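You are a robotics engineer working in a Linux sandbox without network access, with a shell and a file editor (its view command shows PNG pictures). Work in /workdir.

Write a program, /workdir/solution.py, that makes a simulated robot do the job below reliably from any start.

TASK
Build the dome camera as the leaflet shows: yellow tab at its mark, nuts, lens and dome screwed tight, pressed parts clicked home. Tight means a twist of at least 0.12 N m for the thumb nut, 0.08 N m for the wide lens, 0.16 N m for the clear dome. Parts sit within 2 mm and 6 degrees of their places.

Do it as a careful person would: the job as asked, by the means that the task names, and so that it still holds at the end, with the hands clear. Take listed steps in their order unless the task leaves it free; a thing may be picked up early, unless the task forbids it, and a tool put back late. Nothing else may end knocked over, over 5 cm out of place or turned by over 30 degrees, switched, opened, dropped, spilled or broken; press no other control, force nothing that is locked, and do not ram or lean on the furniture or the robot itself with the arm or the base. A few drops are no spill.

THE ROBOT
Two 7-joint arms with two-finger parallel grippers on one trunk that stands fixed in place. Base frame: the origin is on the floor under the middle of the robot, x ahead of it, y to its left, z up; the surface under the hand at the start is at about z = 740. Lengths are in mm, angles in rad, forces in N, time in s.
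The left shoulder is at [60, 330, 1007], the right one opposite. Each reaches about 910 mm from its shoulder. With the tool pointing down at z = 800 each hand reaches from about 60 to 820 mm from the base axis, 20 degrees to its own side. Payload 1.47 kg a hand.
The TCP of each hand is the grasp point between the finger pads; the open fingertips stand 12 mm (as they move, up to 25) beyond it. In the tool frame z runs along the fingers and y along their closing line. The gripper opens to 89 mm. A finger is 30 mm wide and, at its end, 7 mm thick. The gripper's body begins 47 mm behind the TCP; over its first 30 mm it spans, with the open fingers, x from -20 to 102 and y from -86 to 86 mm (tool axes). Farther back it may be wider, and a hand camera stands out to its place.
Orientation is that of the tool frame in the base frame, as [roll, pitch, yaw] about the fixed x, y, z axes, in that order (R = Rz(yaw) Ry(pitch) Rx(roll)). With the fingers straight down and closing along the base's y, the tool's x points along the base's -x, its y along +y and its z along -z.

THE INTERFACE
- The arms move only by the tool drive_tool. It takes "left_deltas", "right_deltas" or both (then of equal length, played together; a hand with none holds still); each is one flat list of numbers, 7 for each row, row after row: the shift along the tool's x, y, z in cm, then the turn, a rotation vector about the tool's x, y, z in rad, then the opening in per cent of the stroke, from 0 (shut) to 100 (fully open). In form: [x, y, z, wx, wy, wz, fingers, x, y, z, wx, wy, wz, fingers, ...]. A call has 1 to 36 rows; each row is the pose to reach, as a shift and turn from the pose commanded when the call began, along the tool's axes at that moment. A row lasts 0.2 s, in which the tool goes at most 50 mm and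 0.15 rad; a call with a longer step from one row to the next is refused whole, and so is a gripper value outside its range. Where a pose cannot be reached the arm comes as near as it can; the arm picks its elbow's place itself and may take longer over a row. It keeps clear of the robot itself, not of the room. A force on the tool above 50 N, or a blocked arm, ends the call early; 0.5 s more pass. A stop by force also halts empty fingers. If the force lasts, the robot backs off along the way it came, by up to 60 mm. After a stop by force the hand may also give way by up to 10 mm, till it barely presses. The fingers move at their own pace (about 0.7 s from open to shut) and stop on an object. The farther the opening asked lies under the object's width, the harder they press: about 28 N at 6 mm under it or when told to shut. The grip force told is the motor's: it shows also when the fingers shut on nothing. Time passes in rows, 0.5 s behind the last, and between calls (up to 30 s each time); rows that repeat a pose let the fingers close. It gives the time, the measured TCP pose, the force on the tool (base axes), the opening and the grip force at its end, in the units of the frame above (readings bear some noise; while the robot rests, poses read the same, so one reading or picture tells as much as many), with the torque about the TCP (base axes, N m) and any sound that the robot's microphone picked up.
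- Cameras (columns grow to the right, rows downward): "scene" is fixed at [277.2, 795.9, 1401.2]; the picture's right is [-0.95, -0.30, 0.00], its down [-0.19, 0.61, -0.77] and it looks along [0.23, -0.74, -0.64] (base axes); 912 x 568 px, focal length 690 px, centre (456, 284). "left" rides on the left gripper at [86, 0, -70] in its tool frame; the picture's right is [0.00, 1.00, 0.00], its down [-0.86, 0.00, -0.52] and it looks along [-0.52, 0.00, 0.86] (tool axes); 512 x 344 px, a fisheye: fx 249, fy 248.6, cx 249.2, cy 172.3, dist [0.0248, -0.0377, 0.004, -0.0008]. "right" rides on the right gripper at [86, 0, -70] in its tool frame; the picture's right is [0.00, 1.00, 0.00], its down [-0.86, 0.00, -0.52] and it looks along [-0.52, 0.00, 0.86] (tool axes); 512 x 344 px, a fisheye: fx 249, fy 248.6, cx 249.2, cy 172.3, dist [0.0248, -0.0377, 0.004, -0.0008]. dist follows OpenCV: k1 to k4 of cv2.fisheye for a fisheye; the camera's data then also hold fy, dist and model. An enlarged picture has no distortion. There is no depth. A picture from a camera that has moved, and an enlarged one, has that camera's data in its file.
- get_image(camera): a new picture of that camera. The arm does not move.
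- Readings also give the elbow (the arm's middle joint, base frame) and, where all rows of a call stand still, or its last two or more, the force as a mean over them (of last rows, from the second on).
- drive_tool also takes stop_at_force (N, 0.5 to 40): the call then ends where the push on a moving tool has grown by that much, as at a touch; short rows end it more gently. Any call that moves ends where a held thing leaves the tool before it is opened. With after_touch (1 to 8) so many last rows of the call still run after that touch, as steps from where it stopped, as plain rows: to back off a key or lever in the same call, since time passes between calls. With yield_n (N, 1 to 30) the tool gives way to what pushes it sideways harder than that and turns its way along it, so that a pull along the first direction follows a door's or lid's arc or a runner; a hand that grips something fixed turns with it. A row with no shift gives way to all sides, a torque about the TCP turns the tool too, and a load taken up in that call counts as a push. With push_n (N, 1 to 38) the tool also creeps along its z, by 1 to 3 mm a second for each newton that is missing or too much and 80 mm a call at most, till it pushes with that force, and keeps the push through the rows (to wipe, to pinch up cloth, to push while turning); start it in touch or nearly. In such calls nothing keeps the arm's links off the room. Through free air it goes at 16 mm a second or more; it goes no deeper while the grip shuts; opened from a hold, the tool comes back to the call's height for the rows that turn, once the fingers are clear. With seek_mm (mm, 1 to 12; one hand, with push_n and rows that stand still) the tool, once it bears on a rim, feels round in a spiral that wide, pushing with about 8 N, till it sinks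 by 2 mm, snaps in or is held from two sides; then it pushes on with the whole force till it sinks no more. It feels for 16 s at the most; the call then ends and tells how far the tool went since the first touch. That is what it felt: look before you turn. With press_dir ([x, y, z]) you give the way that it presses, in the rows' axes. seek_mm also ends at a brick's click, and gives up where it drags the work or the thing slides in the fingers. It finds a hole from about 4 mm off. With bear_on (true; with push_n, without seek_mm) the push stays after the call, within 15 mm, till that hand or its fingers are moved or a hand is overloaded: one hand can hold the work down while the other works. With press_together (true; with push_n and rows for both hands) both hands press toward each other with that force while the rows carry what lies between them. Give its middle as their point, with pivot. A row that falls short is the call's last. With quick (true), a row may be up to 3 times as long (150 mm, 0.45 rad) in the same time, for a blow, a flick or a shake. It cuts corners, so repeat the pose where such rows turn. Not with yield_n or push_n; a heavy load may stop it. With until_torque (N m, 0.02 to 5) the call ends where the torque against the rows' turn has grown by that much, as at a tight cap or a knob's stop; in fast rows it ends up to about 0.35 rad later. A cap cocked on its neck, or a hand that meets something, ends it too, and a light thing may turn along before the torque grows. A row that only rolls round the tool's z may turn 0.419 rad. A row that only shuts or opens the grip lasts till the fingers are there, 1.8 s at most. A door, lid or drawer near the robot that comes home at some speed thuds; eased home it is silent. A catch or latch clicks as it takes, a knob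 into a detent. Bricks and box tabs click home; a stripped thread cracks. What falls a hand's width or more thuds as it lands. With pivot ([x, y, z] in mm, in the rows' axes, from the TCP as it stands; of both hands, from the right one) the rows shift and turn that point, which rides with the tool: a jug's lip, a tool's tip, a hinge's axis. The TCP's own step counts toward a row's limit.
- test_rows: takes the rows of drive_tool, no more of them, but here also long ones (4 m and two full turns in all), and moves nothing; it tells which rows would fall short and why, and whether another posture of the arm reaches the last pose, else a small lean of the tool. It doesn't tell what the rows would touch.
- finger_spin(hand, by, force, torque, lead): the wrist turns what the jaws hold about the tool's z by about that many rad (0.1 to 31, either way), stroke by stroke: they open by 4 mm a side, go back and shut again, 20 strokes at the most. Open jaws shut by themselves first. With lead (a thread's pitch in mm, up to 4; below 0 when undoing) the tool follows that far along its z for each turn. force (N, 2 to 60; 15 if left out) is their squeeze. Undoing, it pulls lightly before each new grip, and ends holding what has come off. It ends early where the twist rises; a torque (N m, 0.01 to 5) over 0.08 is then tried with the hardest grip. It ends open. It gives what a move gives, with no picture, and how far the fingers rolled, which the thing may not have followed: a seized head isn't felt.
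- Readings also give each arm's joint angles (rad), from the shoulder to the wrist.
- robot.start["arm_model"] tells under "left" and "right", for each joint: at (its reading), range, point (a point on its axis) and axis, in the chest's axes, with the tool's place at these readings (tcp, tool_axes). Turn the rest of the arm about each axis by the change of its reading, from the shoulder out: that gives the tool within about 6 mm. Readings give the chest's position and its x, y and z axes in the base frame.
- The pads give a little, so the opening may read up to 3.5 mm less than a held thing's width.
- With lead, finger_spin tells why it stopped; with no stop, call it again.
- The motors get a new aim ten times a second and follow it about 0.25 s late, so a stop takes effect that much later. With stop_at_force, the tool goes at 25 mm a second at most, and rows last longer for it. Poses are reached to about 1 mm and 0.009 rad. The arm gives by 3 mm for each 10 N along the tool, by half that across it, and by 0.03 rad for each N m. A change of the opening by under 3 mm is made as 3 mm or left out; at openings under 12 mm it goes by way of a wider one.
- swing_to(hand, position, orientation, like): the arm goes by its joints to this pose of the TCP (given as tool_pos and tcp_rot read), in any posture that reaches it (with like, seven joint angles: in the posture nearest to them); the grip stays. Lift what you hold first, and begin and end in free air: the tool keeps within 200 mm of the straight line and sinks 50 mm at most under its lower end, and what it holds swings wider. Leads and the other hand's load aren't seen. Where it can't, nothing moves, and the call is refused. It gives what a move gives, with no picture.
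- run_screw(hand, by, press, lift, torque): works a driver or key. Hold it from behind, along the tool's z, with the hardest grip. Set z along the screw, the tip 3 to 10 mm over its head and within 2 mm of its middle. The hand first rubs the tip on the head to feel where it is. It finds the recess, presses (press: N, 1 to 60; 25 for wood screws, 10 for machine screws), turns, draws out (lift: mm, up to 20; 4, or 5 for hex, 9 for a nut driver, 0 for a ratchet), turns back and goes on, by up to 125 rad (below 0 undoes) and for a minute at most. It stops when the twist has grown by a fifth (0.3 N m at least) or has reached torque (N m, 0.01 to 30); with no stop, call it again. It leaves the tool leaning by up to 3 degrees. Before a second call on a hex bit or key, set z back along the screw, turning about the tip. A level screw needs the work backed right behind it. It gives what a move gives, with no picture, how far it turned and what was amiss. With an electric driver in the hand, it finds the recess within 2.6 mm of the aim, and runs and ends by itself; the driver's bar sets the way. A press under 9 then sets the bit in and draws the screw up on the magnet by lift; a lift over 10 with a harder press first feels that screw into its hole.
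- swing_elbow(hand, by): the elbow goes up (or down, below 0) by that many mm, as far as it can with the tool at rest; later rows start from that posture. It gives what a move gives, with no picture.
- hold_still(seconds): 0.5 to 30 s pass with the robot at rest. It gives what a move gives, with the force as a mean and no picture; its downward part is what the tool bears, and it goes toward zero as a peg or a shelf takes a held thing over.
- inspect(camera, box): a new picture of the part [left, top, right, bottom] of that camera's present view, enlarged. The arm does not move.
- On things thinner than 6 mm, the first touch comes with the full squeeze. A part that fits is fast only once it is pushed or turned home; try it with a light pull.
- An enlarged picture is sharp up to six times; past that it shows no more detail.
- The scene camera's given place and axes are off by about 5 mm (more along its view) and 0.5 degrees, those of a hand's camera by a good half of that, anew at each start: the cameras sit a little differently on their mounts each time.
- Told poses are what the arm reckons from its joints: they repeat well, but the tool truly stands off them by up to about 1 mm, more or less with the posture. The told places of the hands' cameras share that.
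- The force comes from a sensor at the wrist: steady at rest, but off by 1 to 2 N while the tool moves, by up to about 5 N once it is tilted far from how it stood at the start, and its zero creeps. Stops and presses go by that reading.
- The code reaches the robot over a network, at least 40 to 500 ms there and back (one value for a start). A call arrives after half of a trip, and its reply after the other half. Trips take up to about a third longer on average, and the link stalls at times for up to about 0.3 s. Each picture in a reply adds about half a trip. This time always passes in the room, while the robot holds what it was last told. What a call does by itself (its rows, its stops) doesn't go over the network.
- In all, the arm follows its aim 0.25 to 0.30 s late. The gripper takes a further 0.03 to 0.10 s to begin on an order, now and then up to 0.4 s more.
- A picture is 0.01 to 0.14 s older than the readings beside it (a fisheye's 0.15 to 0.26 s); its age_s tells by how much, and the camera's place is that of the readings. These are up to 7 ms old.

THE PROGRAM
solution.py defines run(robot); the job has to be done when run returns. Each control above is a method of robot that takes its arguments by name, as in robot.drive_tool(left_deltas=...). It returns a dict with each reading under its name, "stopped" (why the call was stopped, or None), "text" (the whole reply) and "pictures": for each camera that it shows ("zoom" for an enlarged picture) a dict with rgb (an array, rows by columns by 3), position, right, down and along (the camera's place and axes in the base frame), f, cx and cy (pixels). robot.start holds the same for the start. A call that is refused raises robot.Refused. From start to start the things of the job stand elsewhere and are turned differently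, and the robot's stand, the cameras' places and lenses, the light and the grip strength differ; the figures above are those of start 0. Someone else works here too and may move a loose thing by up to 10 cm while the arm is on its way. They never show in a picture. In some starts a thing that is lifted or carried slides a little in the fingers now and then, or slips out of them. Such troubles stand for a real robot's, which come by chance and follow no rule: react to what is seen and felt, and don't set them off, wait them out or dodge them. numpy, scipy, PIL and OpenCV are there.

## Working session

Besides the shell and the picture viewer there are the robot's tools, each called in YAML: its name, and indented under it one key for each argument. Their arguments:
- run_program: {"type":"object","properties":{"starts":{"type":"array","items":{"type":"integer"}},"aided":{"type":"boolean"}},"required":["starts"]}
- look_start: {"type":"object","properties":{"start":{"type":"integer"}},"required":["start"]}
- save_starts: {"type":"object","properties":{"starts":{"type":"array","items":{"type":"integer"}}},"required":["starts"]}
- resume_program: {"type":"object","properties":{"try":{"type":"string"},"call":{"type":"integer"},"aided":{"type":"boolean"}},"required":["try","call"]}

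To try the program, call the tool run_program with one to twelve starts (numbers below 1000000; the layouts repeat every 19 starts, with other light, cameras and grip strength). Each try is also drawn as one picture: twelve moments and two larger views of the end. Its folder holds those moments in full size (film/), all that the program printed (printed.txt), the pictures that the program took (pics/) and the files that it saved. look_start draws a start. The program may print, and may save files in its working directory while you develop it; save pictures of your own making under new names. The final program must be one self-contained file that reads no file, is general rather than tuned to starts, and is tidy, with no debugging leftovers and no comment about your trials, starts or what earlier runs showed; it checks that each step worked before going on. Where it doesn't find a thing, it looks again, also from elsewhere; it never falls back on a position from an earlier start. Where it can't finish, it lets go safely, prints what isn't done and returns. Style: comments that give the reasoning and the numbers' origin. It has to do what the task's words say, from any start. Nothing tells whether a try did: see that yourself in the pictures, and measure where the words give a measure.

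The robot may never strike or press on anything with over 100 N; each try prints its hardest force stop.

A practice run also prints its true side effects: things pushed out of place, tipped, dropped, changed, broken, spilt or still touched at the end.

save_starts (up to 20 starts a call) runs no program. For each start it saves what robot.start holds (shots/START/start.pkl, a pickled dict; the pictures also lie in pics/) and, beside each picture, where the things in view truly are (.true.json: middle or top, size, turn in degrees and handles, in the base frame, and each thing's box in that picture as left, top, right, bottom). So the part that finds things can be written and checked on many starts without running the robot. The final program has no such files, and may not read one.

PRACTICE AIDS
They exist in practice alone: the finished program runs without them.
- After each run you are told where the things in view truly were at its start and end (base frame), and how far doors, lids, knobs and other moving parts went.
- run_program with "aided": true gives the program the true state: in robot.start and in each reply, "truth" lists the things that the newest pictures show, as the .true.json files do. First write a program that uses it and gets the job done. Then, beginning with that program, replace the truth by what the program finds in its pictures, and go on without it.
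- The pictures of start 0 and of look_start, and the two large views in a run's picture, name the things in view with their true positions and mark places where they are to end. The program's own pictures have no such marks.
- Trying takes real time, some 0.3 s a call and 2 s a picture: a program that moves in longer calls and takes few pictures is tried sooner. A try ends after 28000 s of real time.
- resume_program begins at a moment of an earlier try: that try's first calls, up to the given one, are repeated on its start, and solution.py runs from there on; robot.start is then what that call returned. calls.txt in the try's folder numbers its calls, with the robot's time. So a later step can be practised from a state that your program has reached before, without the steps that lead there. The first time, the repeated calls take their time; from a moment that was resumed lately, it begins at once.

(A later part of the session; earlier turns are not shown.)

run_program:
  starts: [24,25,26,27,28,29,30,31,32,33,34,35]
  aided: true

```text
start 24: the program ran to its end; ended at 869 s after 357 calls; force stops 0; side effects: none; picture: runs/044_start24/film.png
truly, at the start (base frame, mm): camera base middle [433.0, -72.0, 752.0], turned -170.0 degrees; spacer sleeve middle [576.0, -89.0, 745.0], turned -100.0 degrees; spacer sleeve middle [261.0, 314.0, 745.0], turned -31.0 degrees; spacer sleeve middle [251.0, 156.0, 745.0], turned 109.0 degrees; round board middle [490.0, 256.0, 763.0], turned -177.0 degrees; drying capsule middle [257.0, 274.0, 747.0], turned 20.0 degrees; light seal middle [567.0, -133.0, 745.0], turned -170.0 degrees; dome liner middle [315.0, -146.0, 752.0], turned -160.0 degrees; thumb nut middle [550.0, 3.0, 746.0], turned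 125.0 degrees; thumb nut middle [424.0, 153.0, 754.0], turned -64.0 degrees; thumb nut middle [503.0, 176.0, 754.0], turned -162.0 degrees; microphone middle [420.0, 370.0, 747.0], turned 85.0 degrees; radio card middle [533.0, -47.0, 743.0], turned 125.0 degrees; night module middle [498.0, 95.0, 758.0], turned -54.0 degrees; infrared ring middle [359.0, -253.0, 755.0], turned 7.0 degrees; wide lens middle [240.0, -345.0, 746.0], turned 143.0 degrees
truly, at the end (base frame, mm): camera base middle [450.0, -40.0, 752.0], turned -165.0 degrees; spacer sleeve middle [576.0, -89.0, 745.0], turned -100.0 degrees; spacer sleeve middle [261.0, 314.0, 745.0], turned -31.0 degrees; spacer sleeve middle [251.0, 156.0, 745.0], turned 109.0 degrees; round board middle [370.0, 110.0, 763.0], turned 149.0 degrees; drying capsule middle [534.0, -331.0, 755.0], turned -123.0 degrees; light seal middle [567.0, -133.0, 745.0], turned -170.0 degrees; dome liner middle [315.0, -146.0, 752.0], turned -160.0 degrees; thumb nut middle [498.0, -121.0, 746.0], turned -88.0 degrees; thumb nut middle [424.0, 153.0, 754.0], turned -64.0 degrees; thumb nut middle [503.0, 176.0, 754.0], turned -162.0 degrees; microphone middle [420.0, 370.0, 747.0], turned 85.0 degrees; radio card middle [533.0, -47.0, 743.0], turned 125.0 degrees; night module middle [498.0, 95.0, 758.0], turned -54.0 degrees; infrared ring middle [390.0, 200.0, 755.0], turned 53.0 degrees; wide lens middle [240.0, -345.0, 746.0], turned 143.0 degrees

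start 25: the program ran to its end; ended at 892 s after 351 calls; force stops 0; side effects: none; picture: runs/044_start25/film.png
truly, at the start (base frame, mm): camera base middle [534.0, -89.0, 752.0], turned 177.0 degrees; spacer sleeve middle [518.0, 0.0, 745.0], turned 58.0 degrees; spacer sleeve middle [663.0, 19.0, 745.0], turned 41.0 degrees; spacer sleeve middle [671.0, -24.0, 745.0], turned 150.0 degrees; round board middle [687.0, 245.0, 763.0], turned -166.0 degrees; drying capsule middle [480.0, 237.0, 747.0], turned 78.0 degrees; light seal middle [595.0, -400.0, 753.0], turned 18.0 degrees; dome liner middle [681.0, -213.0, 760.0], turned 127.0 degrees; thumb nut middle [562.0, 121.0, 754.0], turned -85.0 degrees; thumb nut middle [584.0, 194.0, 754.0], turned 17.0 degrees; thumb nut middle [542.0, 291.0, 754.0], turned -65.0 degrees; microphone middle [507.0, 158.0, 755.0], turned -4.0 degrees; radio card middle [727.0, -86.0, 743.0], turned 51.0 degrees; night module middle [778.0, -91.0, 750.0], turned 70.0 degrees; infrared ring middle [598.0, -322.0, 755.0], turned -87.0 degrees; wide lens middle [468.0, -296.0, 746.0], turned -141.0 degrees
truly, at the end (base frame, mm): camera base middle [534.0, -89.0, 752.0], turned 177.0 degrees; spacer sleeve middle [526.0, -77.0, 750.0], turned -44.0 degrees; spacer sleeve middle [663.0, 19.0, 745.0], turned 41.0 degrees; spacer sleeve middle [671.0, -24.0, 745.0], turned 150.0 degrees; round board middle [687.0, 245.0, 763.0], turned -166.0 degrees; drying capsule middle [480.0, 237.0, 747.0], turned 78.0 degrees; light seal middle [595.0, -400.0, 753.0], turned 18.0 degrees; dome liner middle [681.0, -213.0, 760.0], turned 127.0 degrees; thumb nut middle [562.0, 121.0, 754.0], turned -85.0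 degrees; thumb nut middle [584.0, 194.0, 754.0], turned 17.0 degrees; thumb nut middle [542.0, 291.0, 754.0], turned -65.0 degrees; microphone middle [487.0, 28.0, 747.0], turned -133.0 degrees; radio card middle [727.0, -86.0, 743.0], turned 51.0 degrees; night module middle [778.0, -91.0, 750.0], turned 70.0 degrees; infrared ring middle [598.0, -322.0, 755.0], turned -87.0 degrees; wide lens middle [578.0, -1.0, 746.0], turned -44.0 degrees

start 26: the program ran to its end; ended at 913 s after 362 calls; force stops 0; side effects: none; picture: runs/044_start26/film.png
truly, at the start (base frame, mm): camera base middle [518.0, 4.0, 752.0], turned 91.0 degrees; spacer sleeve middle [475.0, 91.0, 745.0], turned -41.0 degrees; spacer sleeve middle [367.0, 284.0, 753.0], turned -95.0 degrees; spacer sleeve middle [489.0, 225.0, 753.0], turned -19.0 degrees; round board middle [529.0, 312.0, 763.0], turned -108.0 degrees; drying capsule middle [656.0, 455.0, 747.0], turned 62.0 degrees; light seal middle [475.0, -307.0, 753.0], turned 165.0 degrees; dome liner middle [307.0, -135.0, 752.0], turned -111.0 degrees; thumb nut middle [427.0, 230.0, 754.0], turned -128.0 degrees; thumb nut middle [433.0, 281.0, 754.0], turned 135.0 degrees; thumb nut middle [417.0, 324.0, 754.0], turned 65.0 degrees; microphone middle [440.0, 476.0, 747.0], turned 122.0 degrees; radio card middle [321.0, 111.0, 743.0], turned 145.0 degrees; night module middle [370.0, 7.0, 750.0], turned -56.0 degrees; infrared ring middle [457.0, -159.0, 755.0], turned -178.0 degrees; wide lens middle [428.0, -235.0, 754.0], turned -91.0 degrees
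truly, at the end (base frame, mm): camera base middle [518.0, 4.0, 752.0], turned 91.0 degrees; spacer sleeve middle [475.0, 91.0, 745.0], turned -41.0 degrees; spacer sleeve middle [367.0, 284.0, 753.0], turned -95.0 degrees; spacer sleeve middle [489.0, 225.0, 753.0], turned -20.0 degrees; round board middle [529.0, 312.0, 763.0], turned -108.0 degrees; drying capsule middle [416.0, 23.0, 747.0], turned 68.0 degrees; light seal middle [475.0, -307.0, 753.0], turned 165.0 degrees; dome liner middle [389.0, 80.0, 752.0], turned -111.0 degrees; thumb nut middle [427.0, 230.0, 754.0], turned -128.0 degrees; thumb nut middle [433.0, 281.0, 754.0], turned 135.0 degrees; thumb nut middle [417.0, 324.0, 754.0], turned 65.0 degrees; microphone middle [397.0, -53.0, 747.0], turned 29.0 degrees; radio card middle [321.0, 111.0, 743.0], turned 145.0 degrees; night module middle [370.0, 7.0, 750.0], turned -56.0 degrees; infrared ring middle [457.0, -159.0, 755.0], turned -178.0 degrees; wide lens middle [428.0, -235.0, 754.0], turned -91.0 degrees

start 27: the program ran to its end; ended at 1377 s after 490 calls; force stops 0; side effects: none; picture: runs/044_start27/film.png
truly, at the start (base frame, mm): camera base middle [626.0, 67.0, 752.0], turned 149.0 degrees; spacer sleeve middle [470.0, 444.0, 753.0], turned -157.0 degrees; spacer sleeve middle [581.0, 290.0, 753.0], turned 162.0 degrees; spacer sleeve middle [659.0, 216.0, 753.0], turned 126.0 degrees; round board middle [672.0, 385.0, 763.0], turned 154.0 degrees; drying capsule middle [807.0, 284.0, 747.0], turned 113.0 degrees; light seal middle [446.0, 22.0, 745.0], turned 46.0 degrees; dome liner middle [512.0, -226.0, 760.0], turned 70.0 degrees; thumb nut middle [607.0, 258.0, 754.0], turned -13.0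 degrees; thumb nut middle [541.0, 330.0, 754.0], turned -178.0 degrees; thumb nut middle [534.0, 450.0, 754.0], turned -6.0 degrees; microphone middle [502.0, 250.0, 755.0], turned 147.0 degrees; radio card middle [413.0, 390.0, 743.0], turned 91.0 degrees; night module middle [699.0, 273.0, 758.0], turned 119.0 degrees; infrared ring middle [471.0, 100.0, 747.0], turned 89.0 degrees; wide lens middle [509.0, -139.0, 754.0], turned -64.0 degrees
truly, at the end (base frame, mm): camera base middle [569.0, 49.0, 752.0], turned 150.0 degrees; spacer sleeve middle [470.0, 444.0, 753.0], turned -157.0 degrees; spacer sleeve middle [582.0, 290.0, 753.0], turned 162.0 degrees; spacer sleeve middle [659.0, 216.0, 753.0], turned 126.0 degrees; round board middle [420.0, -40.0, 764.0], turned 59.0 degrees; drying capsule middle [807.0, 284.0, 747.0], turned 113.0 degrees; light seal middle [446.0, 22.0, 745.0], turned 46.0 degrees; dome liner middle [512.0, -226.0, 760.0], turned 70.0 degrees; thumb nut middle [607.0, 258.0, 754.0], turned -13.0 degrees; thumb nut middle [541.0, 330.0, 754.0], turned -178.0 degrees; thumb nut middle [534.0, 450.0, 754.0], turned -6.0 degrees; microphone middle [502.0, 250.0, 755.0], turned 147.0 degrees; radio card middle [577.0, 484.0, 751.0], turned 99.0 degrees; night module middle [435.0, 144.0, 750.0], turned 70.0 degrees; infrared ring middle [471.0, 100.0, 747.0], turned 89.0 degrees; wide lens middle [510.0, -140.0, 754.0], turned -64.0 degrees

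start 28: the program ran to its end; ended at 824 s after 343 calls; force stops 0; side effects: none; picture: runs/044_start28/film.png
truly, at the start (base frame, mm): camera base middle [506.0, -92.0, 752.0], turned -176.0 degrees; spacer sleeve middle [326.0, -123.0, 745.0], turned -116.0 degrees; spacer sleeve middle [548.0, 317.0, 745.0], turned -74.0 degrees; spacer sleeve middle [418.0, 203.0, 753.0], turned -123.0 degrees; round board middle [559.0, 159.0, 763.0], turned -142.0 degrees; drying capsule middle [410.0, 249.0, 755.0], turned -134.0 degrees; light seal middle [322.0, -478.0, 745.0], turned -77.0 degrees; dome liner middle [524.0, -302.0, 760.0], turned 31.0 degrees; thumb nut middle [527.0, 13.0, 754.0], turned -173.0 degrees; thumb nut middle [444.0, 103.0, 754.0], turned 11.0 degrees; thumb nut middle [429.0, 162.0, 754.0], turned 154.0 degrees; microphone middle [388.0, -73.0, 747.0], turned -22.0 degrees; radio card middle [607.0, 13.0, 751.0], turned 95.0 degrees; night module middle [659.0, -104.0, 750.0], turned 64.0 degrees; infrared ring middle [333.0, -319.0, 747.0], turned -97.0 degrees; wide lens middle [398.0, -420.0, 754.0], turned -20.0 degrees
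truly, at the end (base frame, mm): camera base middle [506.0, -91.0, 752.0], turned -177.0 degrees; spacer sleeve middle [509.0, -128.0, 749.0], turned -126.0 degrees; spacer sleeve middle [535.0, -66.0, 749.0], turned -123.0 degrees; spacer sleeve middle [475.0, -70.0, 749.0], turned -156.0 degrees; round board middle [505.0, -92.0, 770.0], turned -177.0 degrees; drying capsule middle [486.0, 121.0, 755.0], turned -172.0 degrees; light seal middle [322.0, -478.0, 745.0], turned -77.0 degrees; dome liner middle [524.0, -302.0, 760.0], turned 31.0 degrees; thumb nut middle [591.0, 52.0, 754.0], turned -166.0 degrees; thumb nut middle [444.0, 103.0, 754.0], turned 11.0 degrees; thumb nut middle [429.0, 162.0, 754.0], turned 154.0 degrees; microphone middle [388.0, -73.0, 747.0], turned -22.0 degrees; radio card middle [607.0, 13.0, 751.0], turned 95.0 degrees; night module middle [659.0, -104.0, 750.0], turned 64.0 degrees; infrared ring middle [530.0, 50.0, 755.0], turned -45.0 degrees; wide lens middle [398.0, -420.0, 754.0], turned -20.0 degrees

start 29: the program ran to its end; ended at 1026 s after 445 calls; force stops 0; side effects: none; picture: runs/044_start29/film.png
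truly, at the start (base frame, mm): camera base middle [551.0, 22.0, 752.0], turned -74.0 degrees; spacer sleeve middle [630.0, 123.0, 745.0], turned -90.0 degrees; spacer sleeve middle [421.0, 126.0, 745.0], turned 109.0 degrees; spacer sleeve middle [420.0, 61.0, 745.0], turned -102.0 degrees; round board middle [539.0, 406.0, 763.0], turned -43.0 degrees; drying capsule middle [397.0, 236.0, 755.0], turned 21.0 degrees; light seal middle [305.0, -174.0, 745.0], turned -150.0 degrees; dome liner middle [492.0, -163.0, 760.0], turned -112.0 degrees; thumb nut middle [492.0, 235.0, 754.0], turned 116.0 degrees; thumb nut middle [496.0, 297.0, 754.0], turned 120.0 degrees; thumb nut middle [430.0, 345.0, 754.0], turned -160.0 degrees; microphone middle [375.0, 454.0, 755.0], turned -79.0 degrees; radio card middle [357.0, 90.0, 743.0], turned 121.0 degrees; night module middle [531.0, 214.0, 758.0], turned -77.0 degrees; infrared ring middle [433.0, 6.0, 747.0], turned 82.0 degrees; wide lens middle [378.0, -210.0, 754.0], turned -178.0 degrees
truly, at the end (base frame, mm): camera base middle [549.0, 16.0, 752.0], turned -73.0 degrees; spacer sleeve middle [517.0, 37.0, 749.0], turned -102.0 degrees; spacer sleeve middle [585.0, 26.0, 749.0], turned 115.0 degrees; spacer sleeve middle [536.0, -19.0, 749.0], turned -94.0 degrees; round board middle [549.0, 15.0, 770.0], turned -73.0 degrees; drying capsule middle [397.0, 236.0, 755.0], turned 21.0 degrees; light seal middle [305.0, -174.0, 745.0], turned -150.0 degrees; dome liner middle [492.0, -163.0, 760.0], turned -112.0 degrees; thumb nut middle [492.0, 235.0, 754.0], turned 116.0 degrees; thumb nut middle [496.0, 297.0, 754.0], turned 120.0 degrees; thumb nut middle [430.0, 345.0, 754.0], turned -160.0 degrees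; microphone middle [497.0, 103.0, 747.0], turned -106.0 degrees; radio card middle [357.0, 90.0, 743.0], turned 121.0 degrees; night module middle [415.0, -45.0, 750.0], turned -58.0 degrees; infrared ring middle [433.0, 6.0, 747.0], turned 82.0 degrees; wide lens middle [609.0, 97.0, 746.0], turned 91.0 degrees

start 30: the program ran to its end; ended at 644 s after 256 calls; force stops 0; side effects: none; picture: runs/044_start30/film.png
truly, at the start (base frame, mm): camera base middle [511.0, 86.0, 752.0], turned 7.0 degrees; spacer sleeve middle [305.0, 269.0, 745.0], turned 15.0 degrees; spacer sleeve middle [423.0, 130.0, 745.0], turned -21.0 degrees; spacer sleeve middle [433.0, 551.0, 745.0], turned 158.0 degrees; round board middle [549.0, 360.0, 763.0], turned -156.0 degrees; drying capsule middle [441.0, 304.0, 755.0], turned 149.0 degrees; light seal middle [325.0, -202.0, 745.0], turned -136.0 degrees; dome liner middle [522.0, -84.0, 760.0], turned -25.0 degrees; thumb nut middle [519.0, 175.0, 746.0], turned -151.0 degrees; thumb nut middle [415.0, 267.0, 754.0], turned 75.0 degrees; thumb nut middle [428.0, 372.0, 754.0], turned -161.0 degrees; microphone middle [312.0, 435.0, 747.0], turned 42.0 degrees; radio card middle [490.0, 446.0, 751.0], turned -166.0 degrees; night module middle [488.0, 232.0, 758.0], turned -70.0 degrees; infrared ring middle [345.0, 89.0, 747.0], turned -43.0 degrees; wide lens middle [387.0, -139.0, 754.0], turned -6.0 degrees
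truly, at the end (base frame, mm): camera base middle [511.0, 86.0, 752.0], turned 7.0 degrees; spacer sleeve middle [305.0, 269.0, 745.0], turned 15.0 degrees; spacer sleeve middle [423.0, 130.0, 745.0], turned -21.0 degrees; spacer sleeve middle [433.0, 551.0, 745.0], turned 158.0 degrees; round board middle [440.0, -80.0, 763.0], turned 148.0 degrees; drying capsule middle [441.0, 304.0, 755.0], turned 149.0 degrees; light seal middle [325.0, -202.0, 745.0], turned -136.0 degrees; dome liner middle [522.0, -84.0, 760.0], turned -25.0 degrees; thumb nut middle [519.0, 175.0, 746.0], turned -151.0 degrees; thumb nut middle [348.0, 175.0, 747.0], turned -52.0 degrees; thumb nut middle [428.0, 372.0, 754.0], turned -161.0 degrees; microphone middle [312.0, 435.0, 747.0], turned 42.0 degrees; radio card middle [490.0, 446.0, 751.0], turned -166.0 degrees; night module middle [488.0, 232.0, 758.0], turned -70.0 degrees; infrared ring middle [399.0, 71.0, 747.0], turned 32.0 degrees; wide lens middle [387.0, -139.0, 754.0], turned -6.0 degrees

start 31: the program ran to its end; ended at 793 s after 332 calls; force stops 0; side effects: none; picture: runs/044_start31/film.png
truly, at the start (base frame, mm): camera base middle [603.0, 25.0, 752.0], turned -179.0 degrees; spacer sleeve middle [469.0, -1.0, 745.0], turned -84.0 degrees; spacer sleeve middle [467.0, 267.0, 745.0], turned -120.0 degrees; spacer sleeve middle [598.0, 312.0, 753.0], turned 168.0 degrees; round board middle [767.0, 242.0, 763.0], turned -157.0 degrees; drying capsule middle [579.0, 247.0, 755.0], turned 101.0 degrees; light seal middle [544.0, -425.0, 753.0], turned -39.0 degrees; dome liner middle [535.0, -90.0, 752.0], turned -2.0 degrees; thumb nut middle [674.0, 169.0, 754.0], turned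 -163.0 degrees; thumb nut middle [657.0, 200.0, 754.0], turned -91.0 degrees; thumb nut middle [634.0, 303.0, 754.0], turned -144.0 degrees; microphone middle [576.0, 203.0, 755.0], turned 86.0 degrees; radio card middle [542.0, 366.0, 751.0], turned -80.0 degrees; night module middle [472.0, 223.0, 750.0], turned 170.0 degrees; infrared ring middle [465.0, -153.0, 747.0], turned -86.0 degrees; wide lens middle [566.0, -317.0, 754.0], turned -88.0 degrees
truly, at the end (base frame, mm): camera base middle [603.0, 25.0, 752.0], turned -179.0 degrees; spacer sleeve middle [469.0, 3.0, 745.0], turned -83.0 degrees; spacer sleeve middle [621.0, 1.0, 749.0], turned -118.0 degrees; spacer sleeve middle [598.0, 312.0, 753.0], turned 168.0 degrees; round board middle [767.0, 242.0, 763.0], turned -157.0 degrees; drying capsule middle [579.0, 247.0, 755.0], turned 101.0 degrees; light seal middle [544.0, -425.0, 753.0], turned -39.0 degrees; dome liner middle [535.0, -90.0, 752.0], turned -2.0 degrees; thumb nut middle [674.0, 169.0, 754.0], turned -163.0 degrees; thumb nut middle [657.0, 200.0, 754.0], turned -91.0 degrees; thumb nut middle [634.0, 303.0, 754.0], turned -144.0 degrees; microphone middle [503.0, 77.0, 747.0], turned -175.0 degrees; radio card middle [542.0, 366.0, 751.0], turned -80.0 degrees; night module middle [474.0, 147.0, 750.0], turned 167.0 degrees; infrared ring middle [465.0, -153.0, 747.0], turned -86.0 degrees; wide lens middle [470.0, -60.0, 746.0], turned 17.0 degrees

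start 32: the program ran to its end; ended at 766 s after 326 calls; force stops 0; side effects: none; picture: runs/044_start32/film.png
truly, at the start (base frame, mm): camera base middle [553.0, -65.0, 752.0], turned 101.0 degrees; spacer sleeve middle [585.0, 297.0, 753.0], turned -9.0 degrees; spacer sleeve middle [368.0, 407.0, 745.0], turned 21.0 degrees; spacer sleeve middle [355.0, -87.0, 745.0], turned -57.0 degrees; round board middle [506.0, 283.0, 763.0], turned -103.0 degrees; drying capsule middle [422.0, 284.0, 755.0], turned 164.0 degrees; light seal middle [304.0, -345.0, 745.0], turned -22.0 degrees; dome liner middle [395.0, -364.0, 760.0], turned 98.0 degrees; thumb nut middle [470.0, 48.0, 746.0], turned -146.0 degrees; thumb nut middle [409.0, 218.0, 754.0], turned 113.0 degrees; thumb nut middle [425.0, 255.0, 754.0], turned -92.0 degrees; microphone middle [414.0, 58.0, 747.0], turned -70.0 degrees; radio card middle [357.0, 49.0, 743.0], turned -41.0 degrees; night module middle [444.0, 175.0, 758.0], turned 154.0 degrees; infrared ring middle [316.0, -196.0, 747.0], turned 83.0 degrees; wide lens middle [403.0, -295.0, 754.0], turned -89.0 degrees
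truly, at the end (base frame, mm): camera base middle [553.0, -65.0, 752.0], turned 101.0 degrees; spacer sleeve middle [585.0, 297.0, 753.0], turned -9.0 degrees; spacer sleeve middle [368.0, 407.0, 745.0], turned 21.0 degrees; spacer sleeve middle [355.0, -87.0, 745.0], turned -57.0 degrees; round board middle [506.0, 283.0, 763.0], turned -103.0 degrees; drying capsule middle [511.0, 30.0, 747.0], turned 119.0 degrees; light seal middle [450.0, -100.0, 745.0], turned 121.0 degrees; dome liner middle [450.0, -18.0, 752.0], turned 136.0 degrees; thumb nut middle [470.0, 48.0, 746.0], turned -146.0 degrees; thumb nut middle [409.0, 218.0, 754.0], turned 113.0 degrees; thumb nut middle [425.0, 255.0, 754.0], turned -92.0 degrees; microphone middle [500.0, 132.0, 754.0], turned 146.0 degrees; radio card middle [357.0, 49.0, 743.0], turned -41.0 degrees; night module middle [444.0, 175.0, 758.0], turned 154.0 degrees; infrared ring middle [316.0, -196.0, 747.0], turned 83.0 degrees; wide lens middle [403.0, -295.0, 754.0], turned -89.0 degrees

start 33: the program ran to its end; ended at 820 s after 307 calls; force stops 0; side effects: none; picture: runs/044_start33/film.png
truly, at the start (base frame, mm): camera base middle [661.0, -18.0, 752.0], turned -95.0 degrees; spacer sleeve middle [371.0, 351.0, 745.0], turned 87.0 degrees; spacer sleeve middle [449.0, 321.0, 753.0], turned -27.0 degrees; spacer sleeve middle [468.0, -9.0, 745.0], turned -54.0 degrees; round board middle [618.0, 309.0, 763.0], turned -73.0 degrees; drying capsule middle [503.0, 246.0, 755.0], turned -79.0 degrees; light seal middle [481.0, -391.0, 753.0], turned 4.0 degrees; dome liner middle [491.0, -175.0, 760.0], turned 149.0 degrees; thumb nut middle [439.0, 66.0, 746.0], turned -104.0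 degrees; thumb nut middle [527.0, 173.0, 754.0], turned 89.0 degrees; thumb nut middle [512.0, 289.0, 754.0], turned 18.0 degrees; microphone middle [518.0, 131.0, 755.0], turned -153.0 degrees; radio card middle [511.0, -19.0, 743.0], turned 83.0 degrees; night module middle [677.0, 184.0, 758.0], turned 11.0 degrees; infrared ring middle [398.0, -415.0, 747.0], turned -37.0 degrees; wide lens middle [492.0, -316.0, 754.0], turned -26.0 degrees
truly, at the end (base frame, mm): camera base middle [601.0, 0.0, 752.0], turned -90.0 degrees; spacer sleeve middle [371.0, 351.0, 745.0], turned 87.0 degrees; spacer sleeve middle [449.0, 321.0, 753.0], turned -27.0 degrees; spacer sleeve middle [517.0, 39.0, 745.0], turned -96.0 degrees; round board middle [401.0, -52.0, 755.0], turned 169.0 degrees; drying capsule middle [503.0, 246.0, 755.0], turned -79.0 degrees; light seal middle [481.0, -391.0, 753.0], turned 4.0 degrees; dome liner middle [491.0, -175.0, 760.0], turned 149.0 degrees; thumb nut middle [439.0, 66.0, 746.0], turned -104.0 degrees; thumb nut middle [527.0, 173.0, 754.0], turned 89.0 degrees; thumb nut middle [512.0, 289.0, 754.0], turned 18.0 degrees; microphone middle [518.0, 131.0, 755.0], turned -153.0 degrees; radio card middle [394.0, 257.0, 743.0], turned 104.0 degrees; night module middle [390.0, 38.0, 750.0], turned -135.0 degrees; infrared ring middle [398.0, -415.0, 747.0], turned -37.0 degrees; wide lens middle [492.0, -316.0, 754.0], turned -26.0 degrees

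start 34: the program ran to its end; ended at 861 s after 369 calls; force stops 0; side effects: none; picture: runs/044_start34/film.png
truly, at the start (base frame, mm): camera base middle [593.0, -78.0, 752.0], turned 0.0 degrees; spacer sleeve middle [660.0, 76.0, 745.0], turned 130.0 degrees; spacer sleeve middle [463.0, -60.0, 745.0], turned 30.0 degrees; spacer sleeve middle [324.0, -41.0, 745.0], turned 8.0 degrees; round board middle [553.0, 235.0, 763.0], turned -70.0 degrees; drying capsule middle [474.0, 104.0, 755.0], turned -148.0 degrees; light seal middle [379.0, -171.0, 745.0], turned 0.0 degrees; dome liner middle [402.0, -29.0, 752.0], turned -140.0 degrees; thumb nut middle [454.0, -102.0, 746.0], turned -146.0 degrees; thumb nut middle [524.0, 146.0, 754.0], turned 149.0 degrees; thumb nut middle [449.0, 212.0, 754.0], turned -52.0 degrees; microphone middle [307.0, 229.0, 747.0], turned -94.0 degrees; radio card middle [425.0, 298.0, 751.0], turned -36.0 degrees; night module middle [600.0, 131.0, 758.0], turned -17.0 degrees; infrared ring middle [409.0, -321.0, 755.0], turned 173.0 degrees; wide lens middle [330.0, -291.0, 746.0], turned 37.0 degrees
truly, at the end (base frame, mm): camera base middle [560.0, -51.0, 752.0], turned 0.0 degrees; spacer sleeve middle [530.0, -75.0, 749.0], turned 34.0 degrees; spacer sleeve middle [559.0, -12.0, 749.0], turned -9.0 degrees; round board middle [559.0, -51.0, 770.0], turned 0.0 degrees; drying capsule middle [470.0, -20.0, 747.0], turned 36.0 degrees; light seal middle [379.0, -171.0, 745.0], turned 0.0 degrees; dome liner middle [350.0, -100.0, 752.0], turned -82.0 degrees; thumb nut middle [454.0, -102.0, 746.0], turned -146.0 degrees; thumb nut middle [524.0, 146.0, 754.0], turned 149.0 degrees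; thumb nut middle [449.0, 212.0, 754.0], turned -52.0 degrees; microphone middle [307.0, 229.0, 747.0], turned -94.0 degrees; radio card middle [425.0, 298.0, 751.0], turned -36.0 degrees; night module middle [600.0, 131.0, 758.0], turned -17.0 degrees; infrared ring middle [411.0, -50.0, 747.0], turned -139.0 degrees; wide lens middle [330.0, -291.0, 746.0], turned 37.0 degrees; camera shell middle [557.0, -405.0, 768.0], turned -34.0 degrees

start 35: the program ran to its end; ended at 187 s after 86 calls; force stops 0; side effects: none; picture: runs/044_start35/film.png
truly, at the start (base frame, mm): camera base middle [590.0, -86.0, 752.0], turned -178.0 degrees; spacer sleeve middle [609.0, 137.0, 753.0], turned -10.0 degrees; spacer sleeve middle [454.0, 22.0, 745.0], turned -110.0 degrees; spacer sleeve middle [704.0, 214.0, 753.0], turned -27.0 degrees; round board middle [508.0, 146.0, 763.0], turned -102.0 degrees; drying capsule middle [550.0, 403.0, 747.0], turned -104.0 degrees; light seal middle [429.0, -128.0, 745.0], turned 141.0 degrees; dome liner middle [602.0, -255.0, 760.0], turned -166.0 degrees; thumb nut middle [661.0, -2.0, 746.0], turned -74.0 degrees; thumb nut middle [654.0, 195.0, 754.0], turned 138.0 degrees; thumb nut middle [566.0, 224.0, 754.0], turned 101.0 degrees; microphone middle [713.0, 26.0, 747.0], turned -159.0 degrees; radio card middle [455.0, -23.0, 743.0], turned -28.0 degrees; night module middle [715.0, 112.0, 758.0], turned -16.0 degrees; infrared ring middle [704.0, -113.0, 747.0], turned 158.0 degrees; wide lens middle [448.0, -349.0, 746.0], turned -1.0 degrees
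truly, at the end (base frame, mm): camera base middle [562.0, -49.0, 752.0], turned 180.0 degrees; spacer sleeve middle [609.0, 137.0, 753.0], turned -10.0 degrees; spacer sleeve middle [454.0, 22.0, 745.0], turned -110.0 degrees; spacer sleeve middle [683.0, 270.0, 753.0], turned -23.0 degrees; round board middle [508.0, 146.0, 763.0], turned -102.0 degrees; drying capsule middle [550.0, 403.0, 747.0], turned -104.0 degrees; light seal middle [429.0, -128.0, 745.0], turned 141.0 degrees; dome liner middle [602.0, -255.0, 760.0], turned -166.0 degrees; thumb nut middle [661.0, -2.0, 746.0], turned -74.0 degrees; thumb nut middle [654.0, 195.0, 754.0], turned 138.0 degrees; thumb nut middle [566.0, 224.0, 754.0], turned 101.0 degrees; microphone middle [713.0, 26.0, 747.0], turned -159.0 degrees; radio card middle [455.0, -23.0, 743.0], turned -28.0 degrees; night module middle [715.0, 112.0, 758.0], turned -16.0 degrees; infrared ring middle [704.0, -113.0, 747.0], turned 158.0 degrees; wide lens middle [448.0, -349.0, 746.0], turned -1.0 degrees
CRASH Trouble('the fingers do not get round the part')
```

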